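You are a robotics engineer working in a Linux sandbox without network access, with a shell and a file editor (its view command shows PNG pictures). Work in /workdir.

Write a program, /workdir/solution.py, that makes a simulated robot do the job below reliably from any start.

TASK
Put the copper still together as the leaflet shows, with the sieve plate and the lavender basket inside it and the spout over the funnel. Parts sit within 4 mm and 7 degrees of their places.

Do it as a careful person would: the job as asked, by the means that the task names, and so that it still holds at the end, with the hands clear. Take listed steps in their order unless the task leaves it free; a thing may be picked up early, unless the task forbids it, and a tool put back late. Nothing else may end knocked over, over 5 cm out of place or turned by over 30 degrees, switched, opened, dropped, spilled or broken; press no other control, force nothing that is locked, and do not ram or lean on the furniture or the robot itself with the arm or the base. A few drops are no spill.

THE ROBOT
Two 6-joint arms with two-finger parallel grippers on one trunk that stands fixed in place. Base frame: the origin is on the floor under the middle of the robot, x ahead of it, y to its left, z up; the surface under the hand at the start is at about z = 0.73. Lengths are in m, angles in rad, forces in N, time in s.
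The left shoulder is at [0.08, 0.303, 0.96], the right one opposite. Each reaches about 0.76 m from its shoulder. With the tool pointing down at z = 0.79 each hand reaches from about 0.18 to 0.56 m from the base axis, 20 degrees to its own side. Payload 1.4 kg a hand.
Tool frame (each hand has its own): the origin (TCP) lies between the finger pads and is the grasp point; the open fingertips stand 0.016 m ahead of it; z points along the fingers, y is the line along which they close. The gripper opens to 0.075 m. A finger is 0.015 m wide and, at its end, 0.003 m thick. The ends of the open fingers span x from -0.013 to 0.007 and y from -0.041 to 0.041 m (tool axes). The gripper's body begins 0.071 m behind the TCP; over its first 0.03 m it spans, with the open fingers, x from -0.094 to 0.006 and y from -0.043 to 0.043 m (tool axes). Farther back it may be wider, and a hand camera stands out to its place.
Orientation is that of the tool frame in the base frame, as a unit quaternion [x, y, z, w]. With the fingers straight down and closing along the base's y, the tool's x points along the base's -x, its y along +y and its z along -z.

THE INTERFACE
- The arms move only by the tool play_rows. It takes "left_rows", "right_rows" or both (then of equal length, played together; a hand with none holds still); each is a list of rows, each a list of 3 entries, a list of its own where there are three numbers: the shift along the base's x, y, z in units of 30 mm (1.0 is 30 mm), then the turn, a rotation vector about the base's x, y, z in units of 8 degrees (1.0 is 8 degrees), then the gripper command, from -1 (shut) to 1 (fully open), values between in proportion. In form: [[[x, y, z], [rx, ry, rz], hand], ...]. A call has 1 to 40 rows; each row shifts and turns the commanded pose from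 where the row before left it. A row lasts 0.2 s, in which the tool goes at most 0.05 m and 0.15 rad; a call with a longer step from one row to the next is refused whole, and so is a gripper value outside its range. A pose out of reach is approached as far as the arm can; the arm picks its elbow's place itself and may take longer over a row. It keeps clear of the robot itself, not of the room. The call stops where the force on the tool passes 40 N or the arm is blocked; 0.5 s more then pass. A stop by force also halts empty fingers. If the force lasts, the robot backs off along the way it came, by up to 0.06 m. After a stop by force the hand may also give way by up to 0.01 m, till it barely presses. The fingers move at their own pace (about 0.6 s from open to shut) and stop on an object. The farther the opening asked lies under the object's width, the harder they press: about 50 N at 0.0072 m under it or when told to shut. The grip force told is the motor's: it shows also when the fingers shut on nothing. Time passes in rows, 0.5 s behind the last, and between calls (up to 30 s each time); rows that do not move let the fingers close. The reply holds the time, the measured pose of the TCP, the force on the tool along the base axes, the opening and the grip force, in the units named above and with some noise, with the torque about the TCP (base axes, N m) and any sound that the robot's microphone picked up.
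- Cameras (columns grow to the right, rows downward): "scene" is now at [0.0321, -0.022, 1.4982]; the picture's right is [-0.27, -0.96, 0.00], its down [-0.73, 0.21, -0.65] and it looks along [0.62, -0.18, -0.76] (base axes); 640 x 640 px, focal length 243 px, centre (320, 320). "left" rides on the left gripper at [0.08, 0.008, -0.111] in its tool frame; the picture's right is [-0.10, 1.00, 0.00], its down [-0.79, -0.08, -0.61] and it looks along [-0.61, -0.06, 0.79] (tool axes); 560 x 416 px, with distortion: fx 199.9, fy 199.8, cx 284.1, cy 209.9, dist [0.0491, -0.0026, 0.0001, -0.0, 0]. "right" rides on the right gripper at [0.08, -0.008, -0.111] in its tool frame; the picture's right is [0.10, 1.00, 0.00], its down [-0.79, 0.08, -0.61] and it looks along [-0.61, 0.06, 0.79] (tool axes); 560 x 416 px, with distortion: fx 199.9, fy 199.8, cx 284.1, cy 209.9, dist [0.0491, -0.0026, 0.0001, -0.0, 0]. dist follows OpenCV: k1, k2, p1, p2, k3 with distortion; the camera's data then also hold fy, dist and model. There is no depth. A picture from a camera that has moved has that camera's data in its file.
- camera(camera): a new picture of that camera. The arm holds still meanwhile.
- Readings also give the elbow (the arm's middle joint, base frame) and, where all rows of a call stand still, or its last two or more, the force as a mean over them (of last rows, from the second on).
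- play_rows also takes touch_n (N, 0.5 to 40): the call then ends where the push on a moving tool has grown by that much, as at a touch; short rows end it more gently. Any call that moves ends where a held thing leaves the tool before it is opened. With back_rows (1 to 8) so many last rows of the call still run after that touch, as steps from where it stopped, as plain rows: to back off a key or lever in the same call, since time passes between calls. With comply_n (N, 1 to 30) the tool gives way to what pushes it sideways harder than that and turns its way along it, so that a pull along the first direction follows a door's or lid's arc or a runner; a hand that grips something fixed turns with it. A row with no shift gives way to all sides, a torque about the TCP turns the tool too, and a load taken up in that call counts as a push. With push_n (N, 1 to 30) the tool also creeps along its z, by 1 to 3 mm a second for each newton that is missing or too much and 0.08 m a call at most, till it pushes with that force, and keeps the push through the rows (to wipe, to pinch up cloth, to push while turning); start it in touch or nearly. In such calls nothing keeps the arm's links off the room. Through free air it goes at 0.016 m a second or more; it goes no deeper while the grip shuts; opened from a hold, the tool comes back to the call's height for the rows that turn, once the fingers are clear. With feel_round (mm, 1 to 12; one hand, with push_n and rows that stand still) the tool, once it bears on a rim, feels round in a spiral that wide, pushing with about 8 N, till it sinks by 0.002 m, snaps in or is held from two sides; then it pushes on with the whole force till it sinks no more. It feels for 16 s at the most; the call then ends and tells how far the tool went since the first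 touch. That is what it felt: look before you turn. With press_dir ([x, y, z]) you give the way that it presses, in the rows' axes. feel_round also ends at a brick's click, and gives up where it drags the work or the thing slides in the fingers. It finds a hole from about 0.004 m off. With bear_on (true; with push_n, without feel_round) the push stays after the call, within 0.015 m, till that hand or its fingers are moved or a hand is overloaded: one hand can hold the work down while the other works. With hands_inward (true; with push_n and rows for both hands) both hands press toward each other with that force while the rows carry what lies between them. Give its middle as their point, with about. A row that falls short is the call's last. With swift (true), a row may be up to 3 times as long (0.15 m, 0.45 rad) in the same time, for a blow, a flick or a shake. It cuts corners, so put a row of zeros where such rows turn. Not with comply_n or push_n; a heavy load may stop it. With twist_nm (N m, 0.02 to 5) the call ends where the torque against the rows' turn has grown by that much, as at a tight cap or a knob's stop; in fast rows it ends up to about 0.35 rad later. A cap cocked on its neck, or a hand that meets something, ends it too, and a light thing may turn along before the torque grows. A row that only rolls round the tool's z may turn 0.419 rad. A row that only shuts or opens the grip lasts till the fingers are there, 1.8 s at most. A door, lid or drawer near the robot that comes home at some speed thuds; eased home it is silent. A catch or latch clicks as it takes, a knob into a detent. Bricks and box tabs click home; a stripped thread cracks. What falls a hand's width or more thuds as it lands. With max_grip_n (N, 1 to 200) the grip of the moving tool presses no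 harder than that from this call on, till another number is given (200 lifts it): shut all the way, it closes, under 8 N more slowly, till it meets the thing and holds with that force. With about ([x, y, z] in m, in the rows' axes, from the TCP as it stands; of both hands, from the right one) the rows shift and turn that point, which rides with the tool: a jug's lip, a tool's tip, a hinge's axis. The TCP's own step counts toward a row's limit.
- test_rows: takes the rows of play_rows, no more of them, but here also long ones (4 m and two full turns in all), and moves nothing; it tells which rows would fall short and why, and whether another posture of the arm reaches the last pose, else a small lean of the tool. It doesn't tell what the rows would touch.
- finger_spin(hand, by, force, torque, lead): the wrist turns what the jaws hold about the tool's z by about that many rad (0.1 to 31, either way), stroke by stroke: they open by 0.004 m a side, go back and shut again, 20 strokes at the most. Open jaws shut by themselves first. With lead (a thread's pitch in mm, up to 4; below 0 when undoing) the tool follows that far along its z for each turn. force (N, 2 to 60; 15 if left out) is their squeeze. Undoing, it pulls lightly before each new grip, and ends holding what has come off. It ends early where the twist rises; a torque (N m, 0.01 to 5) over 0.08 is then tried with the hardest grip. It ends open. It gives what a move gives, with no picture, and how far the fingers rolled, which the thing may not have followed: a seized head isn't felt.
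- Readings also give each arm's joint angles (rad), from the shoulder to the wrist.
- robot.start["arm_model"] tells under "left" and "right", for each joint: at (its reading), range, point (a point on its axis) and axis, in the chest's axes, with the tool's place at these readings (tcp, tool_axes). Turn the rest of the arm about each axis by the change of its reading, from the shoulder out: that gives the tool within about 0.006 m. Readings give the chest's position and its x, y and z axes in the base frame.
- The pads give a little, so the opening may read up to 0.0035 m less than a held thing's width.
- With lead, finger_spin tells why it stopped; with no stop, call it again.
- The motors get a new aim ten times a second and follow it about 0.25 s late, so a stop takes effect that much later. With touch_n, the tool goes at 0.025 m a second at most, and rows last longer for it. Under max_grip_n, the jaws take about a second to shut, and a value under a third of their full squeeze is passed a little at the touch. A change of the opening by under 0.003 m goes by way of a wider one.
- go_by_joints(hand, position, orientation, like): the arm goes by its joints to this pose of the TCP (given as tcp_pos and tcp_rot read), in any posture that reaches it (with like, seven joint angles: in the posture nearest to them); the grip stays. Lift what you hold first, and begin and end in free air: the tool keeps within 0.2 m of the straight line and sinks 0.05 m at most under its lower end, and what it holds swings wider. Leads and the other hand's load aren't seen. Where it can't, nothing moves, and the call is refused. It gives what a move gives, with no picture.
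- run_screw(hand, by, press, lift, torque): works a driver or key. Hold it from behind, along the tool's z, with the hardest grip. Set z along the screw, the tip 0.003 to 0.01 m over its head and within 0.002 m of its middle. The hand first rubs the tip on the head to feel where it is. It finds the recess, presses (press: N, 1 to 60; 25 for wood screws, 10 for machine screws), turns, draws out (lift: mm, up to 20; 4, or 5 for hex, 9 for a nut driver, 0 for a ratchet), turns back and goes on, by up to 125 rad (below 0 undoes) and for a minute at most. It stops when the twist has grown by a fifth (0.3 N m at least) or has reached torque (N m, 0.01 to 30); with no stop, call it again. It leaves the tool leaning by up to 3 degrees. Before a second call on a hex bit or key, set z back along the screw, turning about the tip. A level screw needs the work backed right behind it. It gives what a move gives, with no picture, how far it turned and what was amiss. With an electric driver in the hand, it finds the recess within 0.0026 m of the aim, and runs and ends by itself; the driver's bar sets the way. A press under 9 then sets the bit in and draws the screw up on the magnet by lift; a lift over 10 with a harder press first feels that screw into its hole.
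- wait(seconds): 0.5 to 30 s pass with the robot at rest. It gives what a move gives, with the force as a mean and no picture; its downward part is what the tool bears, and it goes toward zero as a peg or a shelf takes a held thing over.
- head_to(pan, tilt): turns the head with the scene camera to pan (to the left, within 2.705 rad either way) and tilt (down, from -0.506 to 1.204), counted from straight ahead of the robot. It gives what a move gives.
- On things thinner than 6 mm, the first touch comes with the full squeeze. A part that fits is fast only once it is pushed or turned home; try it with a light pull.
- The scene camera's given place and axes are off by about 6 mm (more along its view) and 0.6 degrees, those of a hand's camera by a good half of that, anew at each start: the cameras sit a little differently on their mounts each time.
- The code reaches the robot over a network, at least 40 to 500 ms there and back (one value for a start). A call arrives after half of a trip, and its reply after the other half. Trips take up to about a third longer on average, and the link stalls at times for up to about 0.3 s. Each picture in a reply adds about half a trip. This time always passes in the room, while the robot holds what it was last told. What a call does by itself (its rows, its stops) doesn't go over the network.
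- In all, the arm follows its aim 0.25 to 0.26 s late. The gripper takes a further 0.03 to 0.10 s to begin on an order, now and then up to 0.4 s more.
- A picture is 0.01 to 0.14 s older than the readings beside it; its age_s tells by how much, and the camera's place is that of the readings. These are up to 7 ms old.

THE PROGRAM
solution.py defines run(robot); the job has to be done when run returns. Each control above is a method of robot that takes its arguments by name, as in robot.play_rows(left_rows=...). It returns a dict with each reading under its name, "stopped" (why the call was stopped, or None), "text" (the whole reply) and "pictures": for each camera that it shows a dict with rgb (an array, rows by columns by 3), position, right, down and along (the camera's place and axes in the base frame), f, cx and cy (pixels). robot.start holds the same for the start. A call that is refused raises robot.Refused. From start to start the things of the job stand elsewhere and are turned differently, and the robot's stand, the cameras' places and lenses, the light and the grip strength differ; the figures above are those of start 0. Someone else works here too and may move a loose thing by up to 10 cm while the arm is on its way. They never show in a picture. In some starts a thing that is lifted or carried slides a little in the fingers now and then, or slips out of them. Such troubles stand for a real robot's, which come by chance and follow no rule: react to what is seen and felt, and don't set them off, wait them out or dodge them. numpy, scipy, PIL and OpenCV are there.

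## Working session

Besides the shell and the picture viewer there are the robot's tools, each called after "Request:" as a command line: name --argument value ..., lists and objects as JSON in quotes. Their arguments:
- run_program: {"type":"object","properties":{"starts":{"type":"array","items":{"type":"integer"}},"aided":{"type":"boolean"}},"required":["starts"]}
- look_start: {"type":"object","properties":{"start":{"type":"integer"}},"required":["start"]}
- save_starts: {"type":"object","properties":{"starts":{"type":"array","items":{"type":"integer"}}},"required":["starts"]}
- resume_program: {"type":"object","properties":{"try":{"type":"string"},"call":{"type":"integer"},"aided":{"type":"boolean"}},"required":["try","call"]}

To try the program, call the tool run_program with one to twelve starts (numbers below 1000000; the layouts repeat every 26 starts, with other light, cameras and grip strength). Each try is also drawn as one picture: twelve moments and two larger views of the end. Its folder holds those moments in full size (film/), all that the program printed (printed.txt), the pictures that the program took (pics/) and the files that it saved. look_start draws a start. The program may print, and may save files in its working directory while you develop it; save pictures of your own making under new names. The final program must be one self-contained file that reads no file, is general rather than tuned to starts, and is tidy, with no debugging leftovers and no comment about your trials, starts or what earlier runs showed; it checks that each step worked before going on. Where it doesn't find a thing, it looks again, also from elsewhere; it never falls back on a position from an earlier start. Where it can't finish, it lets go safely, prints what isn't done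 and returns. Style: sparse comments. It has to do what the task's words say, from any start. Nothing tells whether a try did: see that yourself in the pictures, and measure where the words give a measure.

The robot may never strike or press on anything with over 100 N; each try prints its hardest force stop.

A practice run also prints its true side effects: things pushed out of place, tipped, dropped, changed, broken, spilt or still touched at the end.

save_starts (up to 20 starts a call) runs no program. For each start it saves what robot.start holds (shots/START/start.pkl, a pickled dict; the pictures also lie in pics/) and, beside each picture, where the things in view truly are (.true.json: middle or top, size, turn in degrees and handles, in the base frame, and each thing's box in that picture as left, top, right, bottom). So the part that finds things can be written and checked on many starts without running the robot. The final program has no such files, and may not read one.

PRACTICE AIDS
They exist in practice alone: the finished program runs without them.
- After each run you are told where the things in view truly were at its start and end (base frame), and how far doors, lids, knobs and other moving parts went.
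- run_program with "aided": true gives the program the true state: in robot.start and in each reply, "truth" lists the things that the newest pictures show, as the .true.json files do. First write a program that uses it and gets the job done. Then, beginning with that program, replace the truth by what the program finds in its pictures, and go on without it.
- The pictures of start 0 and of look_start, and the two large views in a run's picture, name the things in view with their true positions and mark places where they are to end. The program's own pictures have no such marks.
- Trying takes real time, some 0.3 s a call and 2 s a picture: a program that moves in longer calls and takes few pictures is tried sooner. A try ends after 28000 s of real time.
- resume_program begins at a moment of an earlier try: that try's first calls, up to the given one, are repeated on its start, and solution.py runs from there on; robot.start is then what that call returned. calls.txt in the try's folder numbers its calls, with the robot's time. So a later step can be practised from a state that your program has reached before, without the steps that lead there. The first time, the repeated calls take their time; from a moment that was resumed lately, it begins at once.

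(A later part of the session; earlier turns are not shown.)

```bash
cd /workdir; cat src/e_belief.py; cat dev/shapes0.py; cat dev/core.py
```

```text
# ---------------------------------------------------------------- estimation

def variances(*sigmas):
    return np.diag(np.concatenate([np.atleast_1d(s) for s in sigmas]) ** 2.0)


def loose(shift, turn):
    return variances([shift * MM] * 3, [turn * DEG] * 3)


def resting(shift, yaw, height=0.1, tilt=0.1):
    return variances(np.array([shift, shift, height]) * MM, np.array([tilt, tilt, yaw]) * DEG)


def both(R):
    return np.kron(np.eye(2), R[:3, :3])


ZEROS, PLAY, GIVE, STAND, LENS = slice(0, 6), slice(6, 12), slice(12, 17), slice(17, 23), slice(23, 29)
BACKLASH, SLACK = 2.1e-3, np.array([1.8, 0.8, 1.2, 1.5, 1.2, 1.2]) * 1e-3
COMPLIANCE = np.array([0.011, 0.009, 0.052, 0.12, 0.08])
ARM_PRIOR = variances(np.array([1, 1.3, 1.5, 2.5, 2.5, 2.5]) * DEG, SLACK, [0.004, 0.005, 0.015, 0.04, 0.05],
                      [5 * MM] * 3, np.array([0.7, 1, 0.01]) * DEG, np.array([2.5, 2.5, 4]) * MM, [0.5 * DEG] * 3)
HEAD_PRIOR = variances(np.array([6, 6, 12]) * MM, [0.8 * DEG] * 3)


class Belief:
    """One Kalman filter over the arms' errors (joint zeros, play, sag, camera mount) and the poses of all things."""

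    def __init__(self):
        self.error = {'left': np.zeros(29), 'right': np.zeros(29), 'scene': np.zeros(6)}
        self.q = {hand: np.zeros(6) for hand in HANDS}
        self.lag = {hand: 0.0 for hand in HANDS}
        self.pose, self.holder, self.slot, self.cov = {}, {}, {}, np.zeros((0, 0))
        self.forget_certainty()

    def forget_certainty(self):
        for name, prior in (('left', ARM_PRIOR), ('right', ARM_PRIOR), ('scene', HEAD_PRIOR)):
            self.reset(name, prior)

    def reset(self, name, cov):
        if name not in self.slot:
            self.slot[name] = slice(len(self.cov), len(self.cov) + len(cov))
            self.cov = np.pad(self.cov, (0, len(cov)))
        s = self.slot[name]
        self.cov[s], self.cov[:, s] = 0, 0
        self.cov[s, s] = cov

    def put(self, name, T, cov):
        self.pose[name] = T
        self.holder.pop(name, None)
        self.reset(name, cov)

    def drop(self, name):
        self.pose.pop(name, None)
        self.holder.pop(name, None)

    def loosen(self, name, cov):
        self.cov[self.slot[name], self.slot[name]] += cov

    def advance(self, hand, q):
        """Takes a new joint reading. The first joint lags by its backlash; other play is forgotten with distance."""
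        keep = np.exp(-norm(q - self.q[hand]) / 0.3)
        s = np.arange(PLAY.start, PLAY.stop) + self.slot[hand].start
        self.lag[hand] = np.clip(self.lag[hand] + self.q[hand][0] - q[0], -BACKLASH, BACKLASH)
        self.q[hand] = q
        self.error[hand][PLAY] *= keep
        self.cov[s] *= keep
        self.cov[:, s] *= keep
        self.cov[s, s] += (1 - keep ** 2) * SLACK ** 2

    def bend(self, hand, q):
        e = self.error[hand]
        return e[ZEROS] + e[PLAY] + sag(hand, q) @ (COMPLIANCE + e[GIVE]) + self.lag[hand] * np.eye(6)[0]

    def joints(self, hand):
        return self.q[hand] + self.bend(hand, self.q[hand])

    def reading_for(self, hand, joints):
        return joints - self.bend(hand, joints - self.bend(hand, joints))

    def stand(self, hand):
        """Where the arm is really mounted, as a motion of its nominal place."""
        return nudged(frame(root(hand)), self.error[hand][STAND]) @ frame(-root(hand))

    def tool(self, hand):
        return self.stand(hand) @ forward(hand, self.joints(hand))

    def lens(self, name):
        e = self.error[name][-6:]
        return frame(e[:3], rot(e[3:]))

    def world(self, name):
        return self.tool(self.holder[name]) @ self.pose[name] if name in self.holder else self.pose[name]

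    def camera(self, view):
        return (self.tool(view.name) @ MOUNT[view.name] if view.name in HANDS else view.told) @ self.lens(view.name)

    def tool_jacobian(self, hand):
        points, axes, _ = chain(hand, self.joints(hand))
        stand = self.stand(hand)
        points, axes = apply(stand, points), axes @ stand[:3, :3].T
        S = np.vstack([cross(points, axes).T, axes.T])
        A = np.zeros((6, len(self.cov)))
        A[:, self.slot[hand]] = np.hstack([S, S, S @ sag(hand, self.q[hand]), lever(points[0]), np.zeros((6, 6))])
        return A

    def camera_jacobian(self, view):
        A = self.tool_jacobian(view.name) if view.name in HANDS else np.zeros((6, len(self.cov)))
        stop = self.slot[view.name].stop
        A[:, stop - 6:stop] = lever(view.pose[:3, 3]) @ both(view.pose)
        return A

    def jacobian(self, name):
        """How the state twists a thing, or a hand, about the world's origin."""
        if name in HANDS:
            return self.tool_jacobian(name)
        hand = self.holder.get(name)
        A = self.tool_jacobian(hand) if hand else np.zeros((6, len(self.cov)))
        A[:, self.slot[name]] = lever(self.world(name)[:3, 3]) @ (both(self.tool(hand)) if hand else np.eye(6))
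        return A

    def hand_over(self, name, hand):
        """From now on the thing rides with this hand, or rests in the world if there is none."""
        T, A = self.world(name), self.jacobian(name)
        A = lever(-T[:3, 3]) @ (A - self.tool_jacobian(hand) if hand else A)
        self.holder.pop(name, None)
        if hand:
            self.holder[name] = hand
            T, A = inv(self.tool(hand)) @ T, both(self.tool(hand)).T @ A
        F = np.eye(len(self.cov))
        F[self.slot[name]] = A
        self.pose[name], self.cov = T, F @ self.cov @ F.T

    def correct(self, step):
        for name, s in self.slot.items():
            if name in self.error:
                self.error[name] += step[s]
            elif name in self.pose:
                self.pose[name] = nudged(self.pose[name], step[s])

    def measure(self, A, miss, noise):
        gain = np.linalg.solve(A @ self.cov @ A.T + noise, A @ self.cov).T
        self.cov = self.cov - gain @ A @ self.cov
        self.cov = (self.cov + self.cov.T) / 2
        self.correct(gain @ miss)

    def observe(self, view, layout, wanted=None):
        """Fits all things to the edges of a picture. `layout` lists name, shape and pose of what may be in it."""
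        identity, total, seen = np.eye(len(self.cov)), np.zeros(len(self.cov)), {}
        for lap in range(4):
            view.pose, view.blockers = self.camera(view), layout(view)
            camera, groups = self.camera_jacobian(view), []
            for name, shape, T in view.blockers:
                owner = name.split(':')[0]
                if name.endswith(':') or (wanted and owner not in wanted) or not view.may_show(shape, T):
                    continue
                outline = Outline(view, shape, T, name)
                if len(outline) >= 8:
                    A = self.jacobian(owner) - camera
                    doubt = np.sqrt(dot(outline.jacobian @ (A @ self.cov @ A.T), outline.jacobian))
                    doubt = np.minimum(doubt, (20, 2, 1, 1)[lap])
                    centre = lever(apply(T, shape.centre))
                    floor = centre @ variances([0.08 * MM + 4e-4 * outline.range] * 3, [0.15 * MM / shape.radius] * 3) @ centre.T
                    groups.append((name, outline.search(min(int(3 + 2.5 * doubt.max()), 36)), A, doubt, floor))
            if not groups:
                return {}
            step = np.zeros(len(self.cov))
            if lap == 0 and np.median(np.concatenate([g[3] for g in groups])) > 2.5:
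                step, ease = self.best_guess(groups, camera), (0.3, 0.2, 0.15, 0.1)
            else:
                ease = (1, 0.7, 0.5, 0.35, 0.2, 0.1, 0, 0, 0)
            for share in ease:
                H, b = np.zeros_like(identity), np.zeros(len(identity))
                for name, outline, A, doubt, floor in groups:
                    J, blur = outline.jacobian, np.hypot(0.6, share * doubt)
                    moved = J @ (A @ step)
                    sure, miss = outline.match(moved, blur)
                    weighted = J.T * sure / blur ** 2
                    damp = np.linalg.inv(np.eye(6) + weighted @ J @ floor)
                    H += A.T @ (damp @ weighted @ J) @ A
                    b += A.T @ (damp @ weighted @ (miss + moved + J @ (A @ total)))
                posterior = np.linalg.solve(identity + self.cov @ H, self.cov)
                step = posterior @ b - total
            self.correct(step)
            total += step
            moves = {g[0]: g[1].jacobian @ (g[2] @ step) for g in groups}
            seen = {g[0]: (g[1].support(moves[g[0]]), g[1].weight.sum()) for g in groups}
            if max(np.percentile(abs(m), 80) for m in moves.values()) < 1.2 and ease[-1] == 0:
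                break
        self.cov = (posterior + posterior.T) / 2
        view.pose, view.blockers = self.camera(view), layout(view)
        return seen

    def best_guess(self, groups, camera):
        """Searches the camera poses that the belief allows for the one whose edges fit best."""
        spread_ = camera @ self.cov @ camera.T
        gain = self.cov @ camera.T @ np.linalg.inv(spread_)
        every = max(sum(len(g[1]) for g in groups) // 400, 1)
        J = np.vstack([g[1].jacobian @ (g[2] @ gain) for g in groups])[::every]
        found = np.vstack([g[1].found for g in groups])[::every]
        trust = np.vstack([g[1].trust * g[1].weight[:, None] for g in groups])[::every]
        rng, factor = np.random.default_rng(0), np.linalg.cholesky(spread_)
        offsets = np.arange(-60, 61)
        guesses = rng.normal(size=(3000, 6))
        for blur, jitter in ((4, 0.35), (3, 0.2), (2, 0.1), (1.5, 0.05), (1.2, 0)):
            table = (trust[..., None] * np.exp(-0.5 * ((found[..., None] - offsets) / blur) ** 2)).max(1)
            moved = np.clip(np.rint(guesses @ (J @ factor).T).astype(int) + 60, 0, 120)
            score = table[np.arange(len(J)), moved].sum(1) - 0.5 * dot(guesses, guesses)
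            best = guesses[np.argsort(-score)[:30]]
            guesses = np.repeat(best, 40, 0) + jitter * rng.normal(size=(1200, 6))
        return gain @ factor @ best[0]
from core import *
SPEC={
'burner':[('L',[(0,0,BRASS),(14,0),(15,1),(15,17.5),(12,20.7),(7,22),(7,26),(2.8,26,WHITE),(2.8,31),(0,31)],{})],
'stove':[('L',[(26.5,0,BLACK),(29,0),(29,48),(26.5,48),(26.5,0.01)],{})],
'boiler':[('L',[(0,0,COPPER),(23.7,0),(24.6,1.9),(29.5,5.6),(34.3,13.1),(36.3,24.1),(36.6,26.7,BRASS),(37.3,28),(36.6,29.3,COPPER),(34.8,41.4),(27.4,50.8),(21,56),(21,70),(18.6,70),(18.6,56),(0,56)],{'vague':[13,14]})],
'sieve':[('L',[(0,0,STEEL),(17,0),(17,2),(2.4,2,BRASS),(2.4,16.4),(6,16.4),(6,25.5),(5,26.5),(0,26.5)],{})],
'column':[('L',[(13,0,COPPER),(16.8,0),(16.8,8),(21,8),(21,43.5,BRASS),(21.6,45),(21.6,47.3),(21,48.7,COPPER),(21,52),(18.6,52),(18.6,19),(13,19),(13,0.01)],{'vague':[10,11]})],
'basket':[('L',[(0,0,STEEL),(16,0),(17.2,1.1),(17.2,16),(15.8,16),(15.8,15,PURPLE),(2.4,15.2,BRASS),(2.4,28),(6,28),(6,37),(5,38),(0,38)],{})],
'helmet':[('L',[(0,0,COPPER),(16.8,0),(16.8,8),(21,8),(25.1,12),(27.8,19.7),(26.6,28.1),(20.3,36.1),(11.8,41.6),(9,45.7),(9,56),(6.6,56),(5.2,53),(5.2,46),(0,46)],{})],
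'pillar':[('B',[(-9,9),(-9,9),(0,78)],PINE)],
'flask':[('L',[(0,0,BLUE),(15.8,0),(17,1.3),(17,27.7),(8.5,38),(8.5,48),(0,48)],{})],
'funnel':[('L',[(2.5,0,WHITE),(4.3,0),(4.3,9.4),(17,21.6),(17,30),(15.2,30),(15.2,23),(2.5,10.9),(2.5,.01)],{})],
'thermometer':[('L',[(0,0,STEEL),(2.9,0),(2.9,21),(13,21),(13,31),(12.2,31,WHITE),(0,31)],{})],
'bucket':[('L',[(0,10,COPPER),(28.3,10),(28.3,68.7),(27.5,70),(26.2,70),(25.8,68),(25.8,12.5),(0,12.5)],{'vague':[6]}),('B',[(-19,19),(-19,19),(0,10)],BRASS),('T',[(28,0,20),(59.5,0,19),(62,0,16.5),(62,0,9)],3,BRASS)],
'coil':[('L',[(0,0,COPPER),(23.6,0),(24.9,1.2),(24.9,3),(24,4),(24,42),(18,42),(18,3),(4.3,3),(4.3,65),(9,65),(9,78),(6.6,78),(5.2,75),(5.2,68),(0,68)],{'vague':[4,5,6,7,8]})],
'swan':[('L',[(0,56,COPPER),(4,56),(4,65,BRASS),(9,65),(9,91),(4.2,91),(3.3,89),(3.3,80),(0,80)],{'at':(-60,0,0)}),('L',[(0,0,COPPER),(4,0),(4,9.3,BRASS),(8,9.3),(8,16),(0,16)],{'at':(60,0,0)}),('T',[(-52.2,0,72.4),(-35.9,0,81.8),(-18.5,0,84.9),(3.3,0,81.6),(22.7,0,71.8),(41.1,0,55),(53.5,0,38.5),(59.3,0,25.7),(60,0,15)],4.4,COPPER)],
'base':[('B',[(-145,145),(-60,60),(0,16)],WALNUT),('L',[(16.3,16,BRASS),(25.3,16),(25.3,20),(23.7,22),(16.3,22),(16.3,16.01)],{'at':(-85,0,0)}),('C',(97,0,18),16,WALNUT,WALNUT),('R',(35,0,9.6,9.6),16,WALNUT,WALNUT),('R',(0,-47,45,6.5),16,WHITE,WALNUT)],
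'boiler board':[('B',[(-100,100),(-145,145),(0,12)],PINE)],
'cooler board':[('B',[(-100,100),(-145,145),(0,16)],PINE),('L',[(0,16,PINE),(9,16),(9,72),(0,72)],{'at':(-60,112,0)})],
}
NAMES={'still base':'base','spirit burner':'burner','stove ring':'stove','copper boiler':'boiler','sieve plate':'sieve','copper column':'column','lavender basket':'basket','onion helmet':'helmet','square pillar':'pillar','blue receiving flask':'flask','porcelain funnel':'funnel','cooling bucket':'bucket','cooling coil':'coil','swan neck':'swan','thermometer':'thermometer','boiler board':'boiler board','cooler board':'cooler board'}
def piece(s):
    k=s[0]
    if k=='L': return Lathe(s[1],**s[2])
    if k=='B': return box(*s[1],s[2])
    if k=='T': return Tube(*s[1:])
    if k=='C': return Mark(circle(*s[1]),*s[2:])
    if k=='R': return Mark(rectangle(*s[1]),*s[2:])
    if k=='H': return Hull(*s[1:])
def build(n,spec=None): return Shape(*[piece(s) for s in (spec or SPEC)[n]],step=.012 if 'board' in n or n=='base' else .003)
def truth_pose(t):
    n=NAMES[t['name']];c=np.array([0,0,t['size'][2]/2])
    if n=='bucket': c[0]=.047-.0285
    R=turns(2,t['yaw']*DEG)@turns(1,t['tilt']*DEG)
    return frame(np.array(t['centre'])-R@c,R)
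for _f in ['a_geom','b_arm','d_view','e_belief']: exec(compile(open(f'/workdir/src/{_f}.py').read(),_f+'.py','exec'))
np.set_printoptions(precision=4,suppress=True,linewidth=170)
```

```bash
cd /workdir; cat dev/ex.py; cat dev/show.py; cat dev/calib0.py; cat dev/fitfinger.py; cat solution.py; cat lay.py
```

```text
import numpy as np, pickle, time, cv2
from scipy.spatial.transform import Rotation as Rot
np.set_printoptions(precision=4,suppress=True,linewidth=170)
DOWN=np.diag([-1.,1,-1])
SIDE={'left':1,'right':-1}
def rx(a): return Rot.from_euler('x',a).as_matrix()
def ry(a): return Rot.from_euler('y',a).as_matrix()
def rz(a): return Rot.from_euler('z',a).as_matrix()
def T_(R,p):
    T=np.eye(4);T[:3,:3]=R;T[:3,3]=p;return T
def ori(head,tilt,roll=0):
    return rz(np.radians(head))@ry(-np.radians(tilt))@DOWN@rz(np.radians(roll))
FA=np.hypot(.245,.06);FO=np.arctan2(.06,.245)
LO=np.array([-2.5,-1.53,.035,-1.535,-1.535,-2.059]);HI=np.array([2.5,2.05,3.05,1.535,1.535,2.059])
def canon(h,q):
    s=SIDE[h];return np.array([-s*q[0],q[1],q[3],q[4],s*(q[5]-np.pi/2),s*q[6]])
def fk(h,q):
    A=rz(q[0]);p=np.array([.06,.3*SIDE[h],.96])+A@[.02,0,0]
    p=p+A@ry(q[1])@[0,0,.264];p=p+A@ry(q[1]+q[2]-np.pi/2)@[.245,0,.06]
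    B=A@ry(q[1]+q[2]+q[3]-np.pi);p=p+B@[0,0,-.074];R=B@rx(q[4])@rz(q[5])@DOWN
    return T_(R,p+R@[.044,0,.1663])
def ik(h,T,margin=0.03):
    R=T[:3,:3];W=T[:3,3]-R@[.044,0,.1663]-[.06,.3*SIDE[h],.96]
    a=np.arctan2(W[1],W[0]);ph,b5,b6=Rot.from_matrix(rz(-a)@R@DOWN).as_euler('YXZ')
    r=np.hypot(W[0],W[1])-.02+.074*np.sin(ph);z=W[2]+.074*np.cos(ph);d=np.hypot(r,z)
    c=(d*d-.264**2-FA**2)/(2*.264*FA)
    if abs(c)>.985: return None
    e=np.arccos(c);q2=np.arctan2(r,z)-np.arctan2(FA*np.sin(e),.264+FA*np.cos(e));q3=e+FO
    q=np.array([a,q2,q3,ph+np.pi-q2-q3,b5,b6])
    return q if np.all(q>LO+margin) and np.all(q<HI-margin) else None
CAM={'left':T_(np.array([[-0.0978,0.9952,0.0004],[-0.7877,-0.0773,-0.6112],[-0.6083,-0.0602,0.7915]]).T,[.080,.008,-.1113]),
     'right':T_(np.array([[0.0967,0.9953,0.],[-0.7877,0.0764,-0.6114],[-0.6084,0.0592,0.7914]]).T,[.080,-.008,-.1113])}
for c in CAM.values(): c[:3,:3]=Rot.from_matrix(c[:3,:3]).as_matrix()
def pose(r,h): return T_(Rot.from_quat(r[h+'_tcp_rot']).as_matrix(),r[h+'_tcp_pos'])
class Bot:
    def __init__(s,robot):
        s.robot=robot;s.r=dict(robot.start);s.g={h:2*s.r[h+'_grip_width']/.075-1 for h in SIDE};s.log=[];s.truth={}
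        s.g={h:float(np.clip(v,-1,1)) for h,v in s.g.items()}
        s.note(robot.start)
    def note(s,r):
        s.r.update(r)
        for t in r.get('truth',[]): s.truth[t['name']]=t
        return r
    def T(s,h): return pose(s.r,h)
    def q(s,h): return canon(h,s.r[h+'_joint angles'])
    def path(s,h,Ts,still=0,**kw):
        rows=[];P=s.T(h)
        for T in Ts:
            rows.append([list((T[:3,3]-P[:3,3])/.03),list(np.degrees(Rot.from_matrix(T[:3,:3]@P[:3,:3].T).as_rotvec())/8),s.g[h]]);P=T
        rows+=[[[0,0,0],[0,0,0],s.g[h]]]*still
        for i in range(0,len(rows),40): r=s.note(s.robot.play_rows(**{h+'_rows':rows[i:i+40]},**kw))
        if r['stopped']: print('STOP',r['stopped'])
        return r
    def line(s,h,T,step=.03,still=1,**kw):
        P=s.T(h);d=T[:3,3]-P[:3,3];w=Rot.from_matrix(T[:3,:3]@P[:3,:3].T).as_rotvec()
        n=int(max(np.linalg.norm(d)/step,np.linalg.norm(w)/.12))+1
        return s.path(h,[T_(Rot.from_rotvec(w*k/n).as_matrix()@P[:3,:3],P[:3,3]+d*k/n) for k in range(1,n+1)],still,**kw)
    def joint(s,h,T,zmin=0,still=2):
        q0=s.q(h);q1=ik(h,T,0.0)
        n=2
        while True:
            Ts=[fk(h,q0+(q1-q0)*k/n) for k in range(1,n+1)];L=[s.T(h)]+Ts
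            if all(np.linalg.norm(a[:3,3]-b[:3,3])<.04 and Rot.from_matrix(a[:3,:3]@b[:3,:3].T).magnitude()<.135 for a,b in zip(L,L[1:])): break
            n+=1
        return s.path(h,Ts,still)
    def grip(s,h,g,n=1,**kw):
        s.g[h]=g;return s.path(h,[],n,**kw)
    def pic(s,c,tag=''):
        r=s.note(s.robot.camera(camera=c));p=r['pictures'][c]
        s.log.append(dict(cam=c,tag=tag,pic=p,truth=r.get('truth'),q={h:s.q(h) for h in SIDE},T={h:s.T(h) for h in SIDE},w={h:s.r[h+'_grip_width'] for h in SIDE},t=s.r['t']))
        return p
    def save(s): pickle.dump(s.log,open('log.pkl','wb'))
from core import *
def draw(view,scale=3,crop=None,names=None,gamma=.85,dots=True):
    im=view.rgb[...,::-1];x0,y0,x1,y1=crop or (0,0,*view.size)
    M=np.array([[scale,0,-x0*scale+(scale-1)/2],[0,scale,-y0*scale+(scale-1)/2]],float)
    im=cv2.warpAffine(im,M,(int((x1-x0)*scale),int((y1-y0)*scale)),flags=cv2.INTER_CUBIC);im=(255*(im/255)**gamma).astype(np.uint8)
    for n,s,T in view.blockers:
        if (names and n not in names) or not view.may_show(s,T) or not dots: continue
        o=Outline(view,s,T,n)
        for p in o.pixels@M[:,:2].T+M[:,2]: cv2.circle(im,tuple(np.rint(p*8).astype(int)),6 if scale>2.5 else 3,(255,255,0) if n.endswith(':') else (0,255,0),-1,cv2.LINE_AA,3)
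    return im
def zoom(view,name,S=300,pad=1.05,upright=True):
    s,T=[(s,T) for n,s,T in view.blockers if n==name][0]
    p=view.project(apply(T,s.corners))[0];c=(p.min(0)+p.max(0))/2;r=min((p.max(0)-p.min(0)).max()/2*pad+5,250)
    im=draw(view,S/(2*r),(c[0]-r,c[1]-r,c[0]+r+1,c[1]+r+1),[name])[:S,:S]
    return im[::-1,::-1] if view.name!='scene' and upright else im
def sheet(out,ims,cols):
    H=max(i.shape[0] for i in ims);W=max(i.shape[1] for i in ims)
    M=np.zeros((H*((len(ims)+cols-1)//cols),W*cols,3),np.uint8)
    for k,i in enumerate(ims): M[k//cols*H:k//cols*H+i.shape[0],k%cols*W:k%cols*W+i.shape[1]]=i
    cv2.imwrite(out,M)
import sys,pickle,time
from shapes0 import *
from show import *
S={n:build(n) for n in SPEC}
FIN={s:Shape(Hull([(x,s*y,z) for x,y,z in [(9,-2,18),(-15,-2,18),(9,5,18),(-15,5,18),(9,-2,-72),(-97,-2,-72),(9,30,-72),(-97,30,-72)]],BLACK),step=.01) for s in(1,-1)}
def load(d):
    L=pickle.load(open(f'/workdir/runs/{d}/log.pkl','rb'));V=[];truth={}
    for e in L:
        v=View(e['cam'],e['pic']);v.q={h:inverse(h,e['T'][h])[0] for h in HANDS};v.width=e['w'];v.tag=e['tag']
        if v.name in HANDS: v.q[v.name]=inverse(v.name,v.told@inv(MOUNT[v.name]))[0]
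        for t in e['truth'] or []:
            if t['name'] in NAMES: truth[NAMES[t['name']]]=t
        v.truth=dict(truth);V.append(v)
    for v in V:
        for n in truth:
            if n not in v.truth: v.truth[n]=[w.truth[n] for w in V if n in w.truth][0]
    return V
if __name__=='__main__':
  for d in sys.argv[1:]:
    V=load(d);B=Belief()
    def layout(v):
        out=[(n,S[n],B.world(n)) for n in B.pose]
        for h in HANDS:
            T=B.tool(h);out+=[(h+':',FIN[s],T@frame((0,s*v.width[h]/2,0))) for s in (1,-1)]
        return out
    for lap in range(2):
        B.forget_certainty();cur={}
        for i,v in enumerate(V):
            for n,t in v.truth.items():
                if n not in cur or cur[n]['centre']!=t['centre']: cur[n]=t;B.put(n,truth_pose(t),resting(.5,.5,.3,.1) if not t['tilt'] else loose(3,30))
            for h in HANDS: B.advance(h,v.q[h])
            t0=time.time();p0=B.camera(v);seen=B.observe(v,layout,[n for n,t in cur.items() if not t['tilt']]);dd=difference(v.pose,p0)
            print('%s%.1f/%.2f'%(v.name[0],norm(dd[:3])*1e3,norm(dd[3:])/DEG),end=' ')
        for h in HANDS: e=B.error[h];print('\n',h,(e[:6]/DEG).round(2),e[GIVE].round(3),(e[STAND]*1e3).round(1),(e[LENS]*1e3).round(1))
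    pickle.dump((B.error,[v.pose for v in V],B.pose),open(f'/workdir/runs/{d}/calib.pkl','wb'))
    sheet('/workdir/pics/a.png',[draw(V[i],1.1)[::-1,::-1] for i in [1,2,20,39,45,60][:len(V)//12]],3)
import sys,pickle
from shapes0 import *
from show import *
from calib0 import load
P=np.array([(16,-2,6.5,-.3,2.5),(-10,-24,6.5,-.3,6.5),(-31,-43,7,1,12.7),(-48,-67,7,2.2,19.7),(-57,-91,7,3,22),(-66,-92,7,3,22)],float)
def finger(P,s):
    H=[Hull([(x,s*y,z) for z,x0,x1,y0,y1 in (a,b) for x in (x0,x1) for y in (y0,y1)],BLACK,-2) for a,b in zip(P,P[1:])]
    for h in H:
        z=h.corners[h.ends,2];k=(z[:,0]!=z[:,1])|(z[:,0]==P[0,0]*MM);h.ends,h.faces=h.ends[k],h.faces[k]
    return Shape(*H,step=.02)
BODY=Shape(box((-94,8),(-46,46),(-101,-69),BLACK),box((-60,-20),(-40,40),(-70,-60),BLACK),step=.02)
obs=[]
for s in range(30):
    st=pickle.load(open(f'/workdir/shots/{s}/start.pkl','rb'))
    for h in HANDS: obs.append((View(h,st['pictures'][h]),(s,h),MOUNT[h],st[h+'_grip_width']))
V=load('009_start0');B=Belief();B.error=pickle.load(open('/workdir/runs/007_start0/calib.pkl','rb'))[0]
for i,v in enumerate(V):
    for h in HANDS: B.advance(h,v.q[h])
    if v.tag=='grip': obs.append((v,('x',i),inv(B.tool('right'))@B.camera(v),v.width['right']))
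    else: obs.append((v,(0,'right'),MOUNT['right'],v.width['right']))
for v in load('005_start0'):
    if v.name in HANDS: obs.append((v,(0,v.name),MOUNT[v.name],v.width[v.name]))
keys=sorted({o[1] for o in obs},key=str);E={k:np.zeros(6) for k in keys};P0=P.copy();n=P.size
for blur in [5,5,4,3,3,2,2,1.5,1.5,1,1,1,.8,.8]:
    F={s:finger(P,s) for s in (1,-1)};N=n+6*len(keys);H=np.zeros((N,N));b=np.zeros(N);tot=np.zeros(3)
    for v,k,M,w in obs:
        v.pose=M@frame(E[k][:3],rot(E[k][3:]));v.blockers=[(str(s),F[s],frame((0,s*w/2,0))) for s in F]+[('b:',BODY,np.eye(4))]
        for s in F:
            o=Outline(v,F[s],frame((0,s*w/2,0)),str(s))
            if len(o)<5: continue
            o.search(int(2+3*blur));sure,miss=o.match(np.zeros(len(o)),blur);J=np.zeros((len(o),n+6));J[:,n:]=-o.jacobian@lever(v.pose[:3,3])@both(v.pose)
            for i,(r,g) in enumerate(zip(o.rows,o.jacobian[:,:3]*MM)):
                j=int(r[14]//100);e=int(r[14]%100);t=r[14]%1
                for c,u in zip(F[s].pieces[j].ends[e],(1-t,t)):
                    m=5*(j+c//4);J[i,m]+=u*g[2];J[i,m+1+c%4//2]+=u*g[0];J[i,m+3+c%2]+=u*g[1]*s
            idx=np.r_[:n,n+6*keys.index(k)+np.arange(6)];W=sure/.5**2/(1+sure.sum()/100)*(8 if k[0]=='x' else 1)
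            H[np.ix_(idx,idx)]+=(J.T*W)@J;b[idx]+=(J.T*W)@miss;tot+=[sure.sum(),o.weight.sum(),(sure*miss**2).sum()]
    for i,k in enumerate(keys):
        W=np.linalg.inv(loose(1.5,.3) if k[0]=='x' else variances(np.array([2,2,3])*MM,[.4*DEG]*3));s=slice(n+6*i,n+6*i+6);H[s,s]+=W;b[s]-=W@E[k]
    W=np.ones((6,5))*.5;W[0,0]=300;W[5]=50;W=np.diag(W.ravel());H[:n,:n]+=W;b[:n]+=W@(P0-P).ravel()
    dx=np.linalg.solve(H,b);P=P+dx[:n].reshape(P.shape)
    for i,k in enumerate(keys): E[k]+=dx[n+6*i:n+6*i+6]
print(tot[0]/tot[1],np.sqrt(tot[2]/tot[0]));print(P.round(1))
A=np.array([E[k] for k in keys if k[0]!='x']);print(A.mean(0)*1e3,A.std(0)*1e3)
for k in [(0,'left'),(0,'right'),(16,'left'),(16,'right')]: print(k,(E[k]*1e3).round(1))
print(np.array([E[k] for k in keys if k[0]=='x']).mean(0)*1e3)
ims=[draw(obs[i][0],2,(130,150,430,370)) for i in (0,1,33,67,69,77)]+[draw(obs[i][0],1.07) for i in (62,64,70)]
sheet('/workdir/pics/a.png',ims,3)
import sys; sys.path.insert(0,'/workdir/dev')
from ex import *
def run(robot):
    b=Bot(robot);h='right';data=[]
    C=b.T(h).copy()
    def send(Ts,**kw):
        nonlocal C
        rows=[]
        for N in Ts:
            rows.append([list((N[:3,3]-C[:3,3])/.03),list(np.degrees(Rot.from_matrix(N[:3,:3]@C[:3,:3].T).as_rotvec())/8),1]);C=N
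        r=b.note(robot.play_rows(right_rows=rows,**kw))
        if r['stopped']: print('STOP',r['stopped']);C=b.T(h).copy()
        return r
    def line(T,n,still=0,**kw):
        P=C.copy();d=T[:3,3]-P[:3,3];w=Rot.from_matrix(T[:3,:3]@P[:3,:3].T).as_rotvec()
        return send([T_(Rot.from_rotvec(w*k/n).as_matrix()@P[:3,:3],P[:3,3]+d*k/n) for k in range(1,n+1)]+[T]*still,**kw)
    def err():
        T=b.T(h);return '%.1f'%b.r['t']+str(((T-C)[:3,3]*1e3).round(1))+str(((ik(h,T,0)-ik(h,C,0))*1e3).round(0))
    def sh(T,d): U=T.copy();U[:3,3]+=np.array(d)*1e-3;return U
    T=T_(ori(10,30),[.48,-.2,.95])
    line(T,15)
    print(err())
    for k in range(7): b.note(robot.wait(seconds=.5));print('wait',err())
    for k in range(2): b.note(robot.wait(seconds=3));print('wait',err())
    for k in range(4): send([C]);print('row',err())
    line(sh(T,[0,0,-30]),4);print('down',err())
    for k in range(4): b.note(robot.wait(seconds=.5));print('wait',err())
    for k in range(8): line(sh(C,[0,0,-2]),1);print('step',err())
    for k in range(4): line(sh(C,[0,0,-6]),6);print('slow',err())
    for k in range(5): line(sh(C,[1,0,0]),1);print('x+',err())
    for k in range(7): line(sh(C,[-1,0,0]),1);print('x-',err())
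    for k in range(5): line(sh(C,[0,1,0]),1);print('y+',err())
    for k in range(7): line(sh(C,[0,-1,0]),1);print('y-',err())
    for k in range(3): send([C]*10);print('rows10',err())
import json,sys,glob,pickle
D={}
for s in sorted(int(p.split('/')[1]) for p in glob.glob('shots/*')):
    T={}
    for c in ['scene','left','right']:
        for t in json.load(open(f'shots/{s}/pics/000_{c}.true.json'))['things']: T[t['name']]=t
    D[s]=T
names=sorted({n for T in D.values() for n in T})
for n in names:
    print(n)
    print('   '+' | '.join('%d: %.2f %.2f z%.3f y%d'%(s,*T[n]['centre'],T[n]['yaw'])+(' T%d'%T[n]['tilt'] if T[n]['tilt'] else '') for s,T in D.items() if n in T))
```

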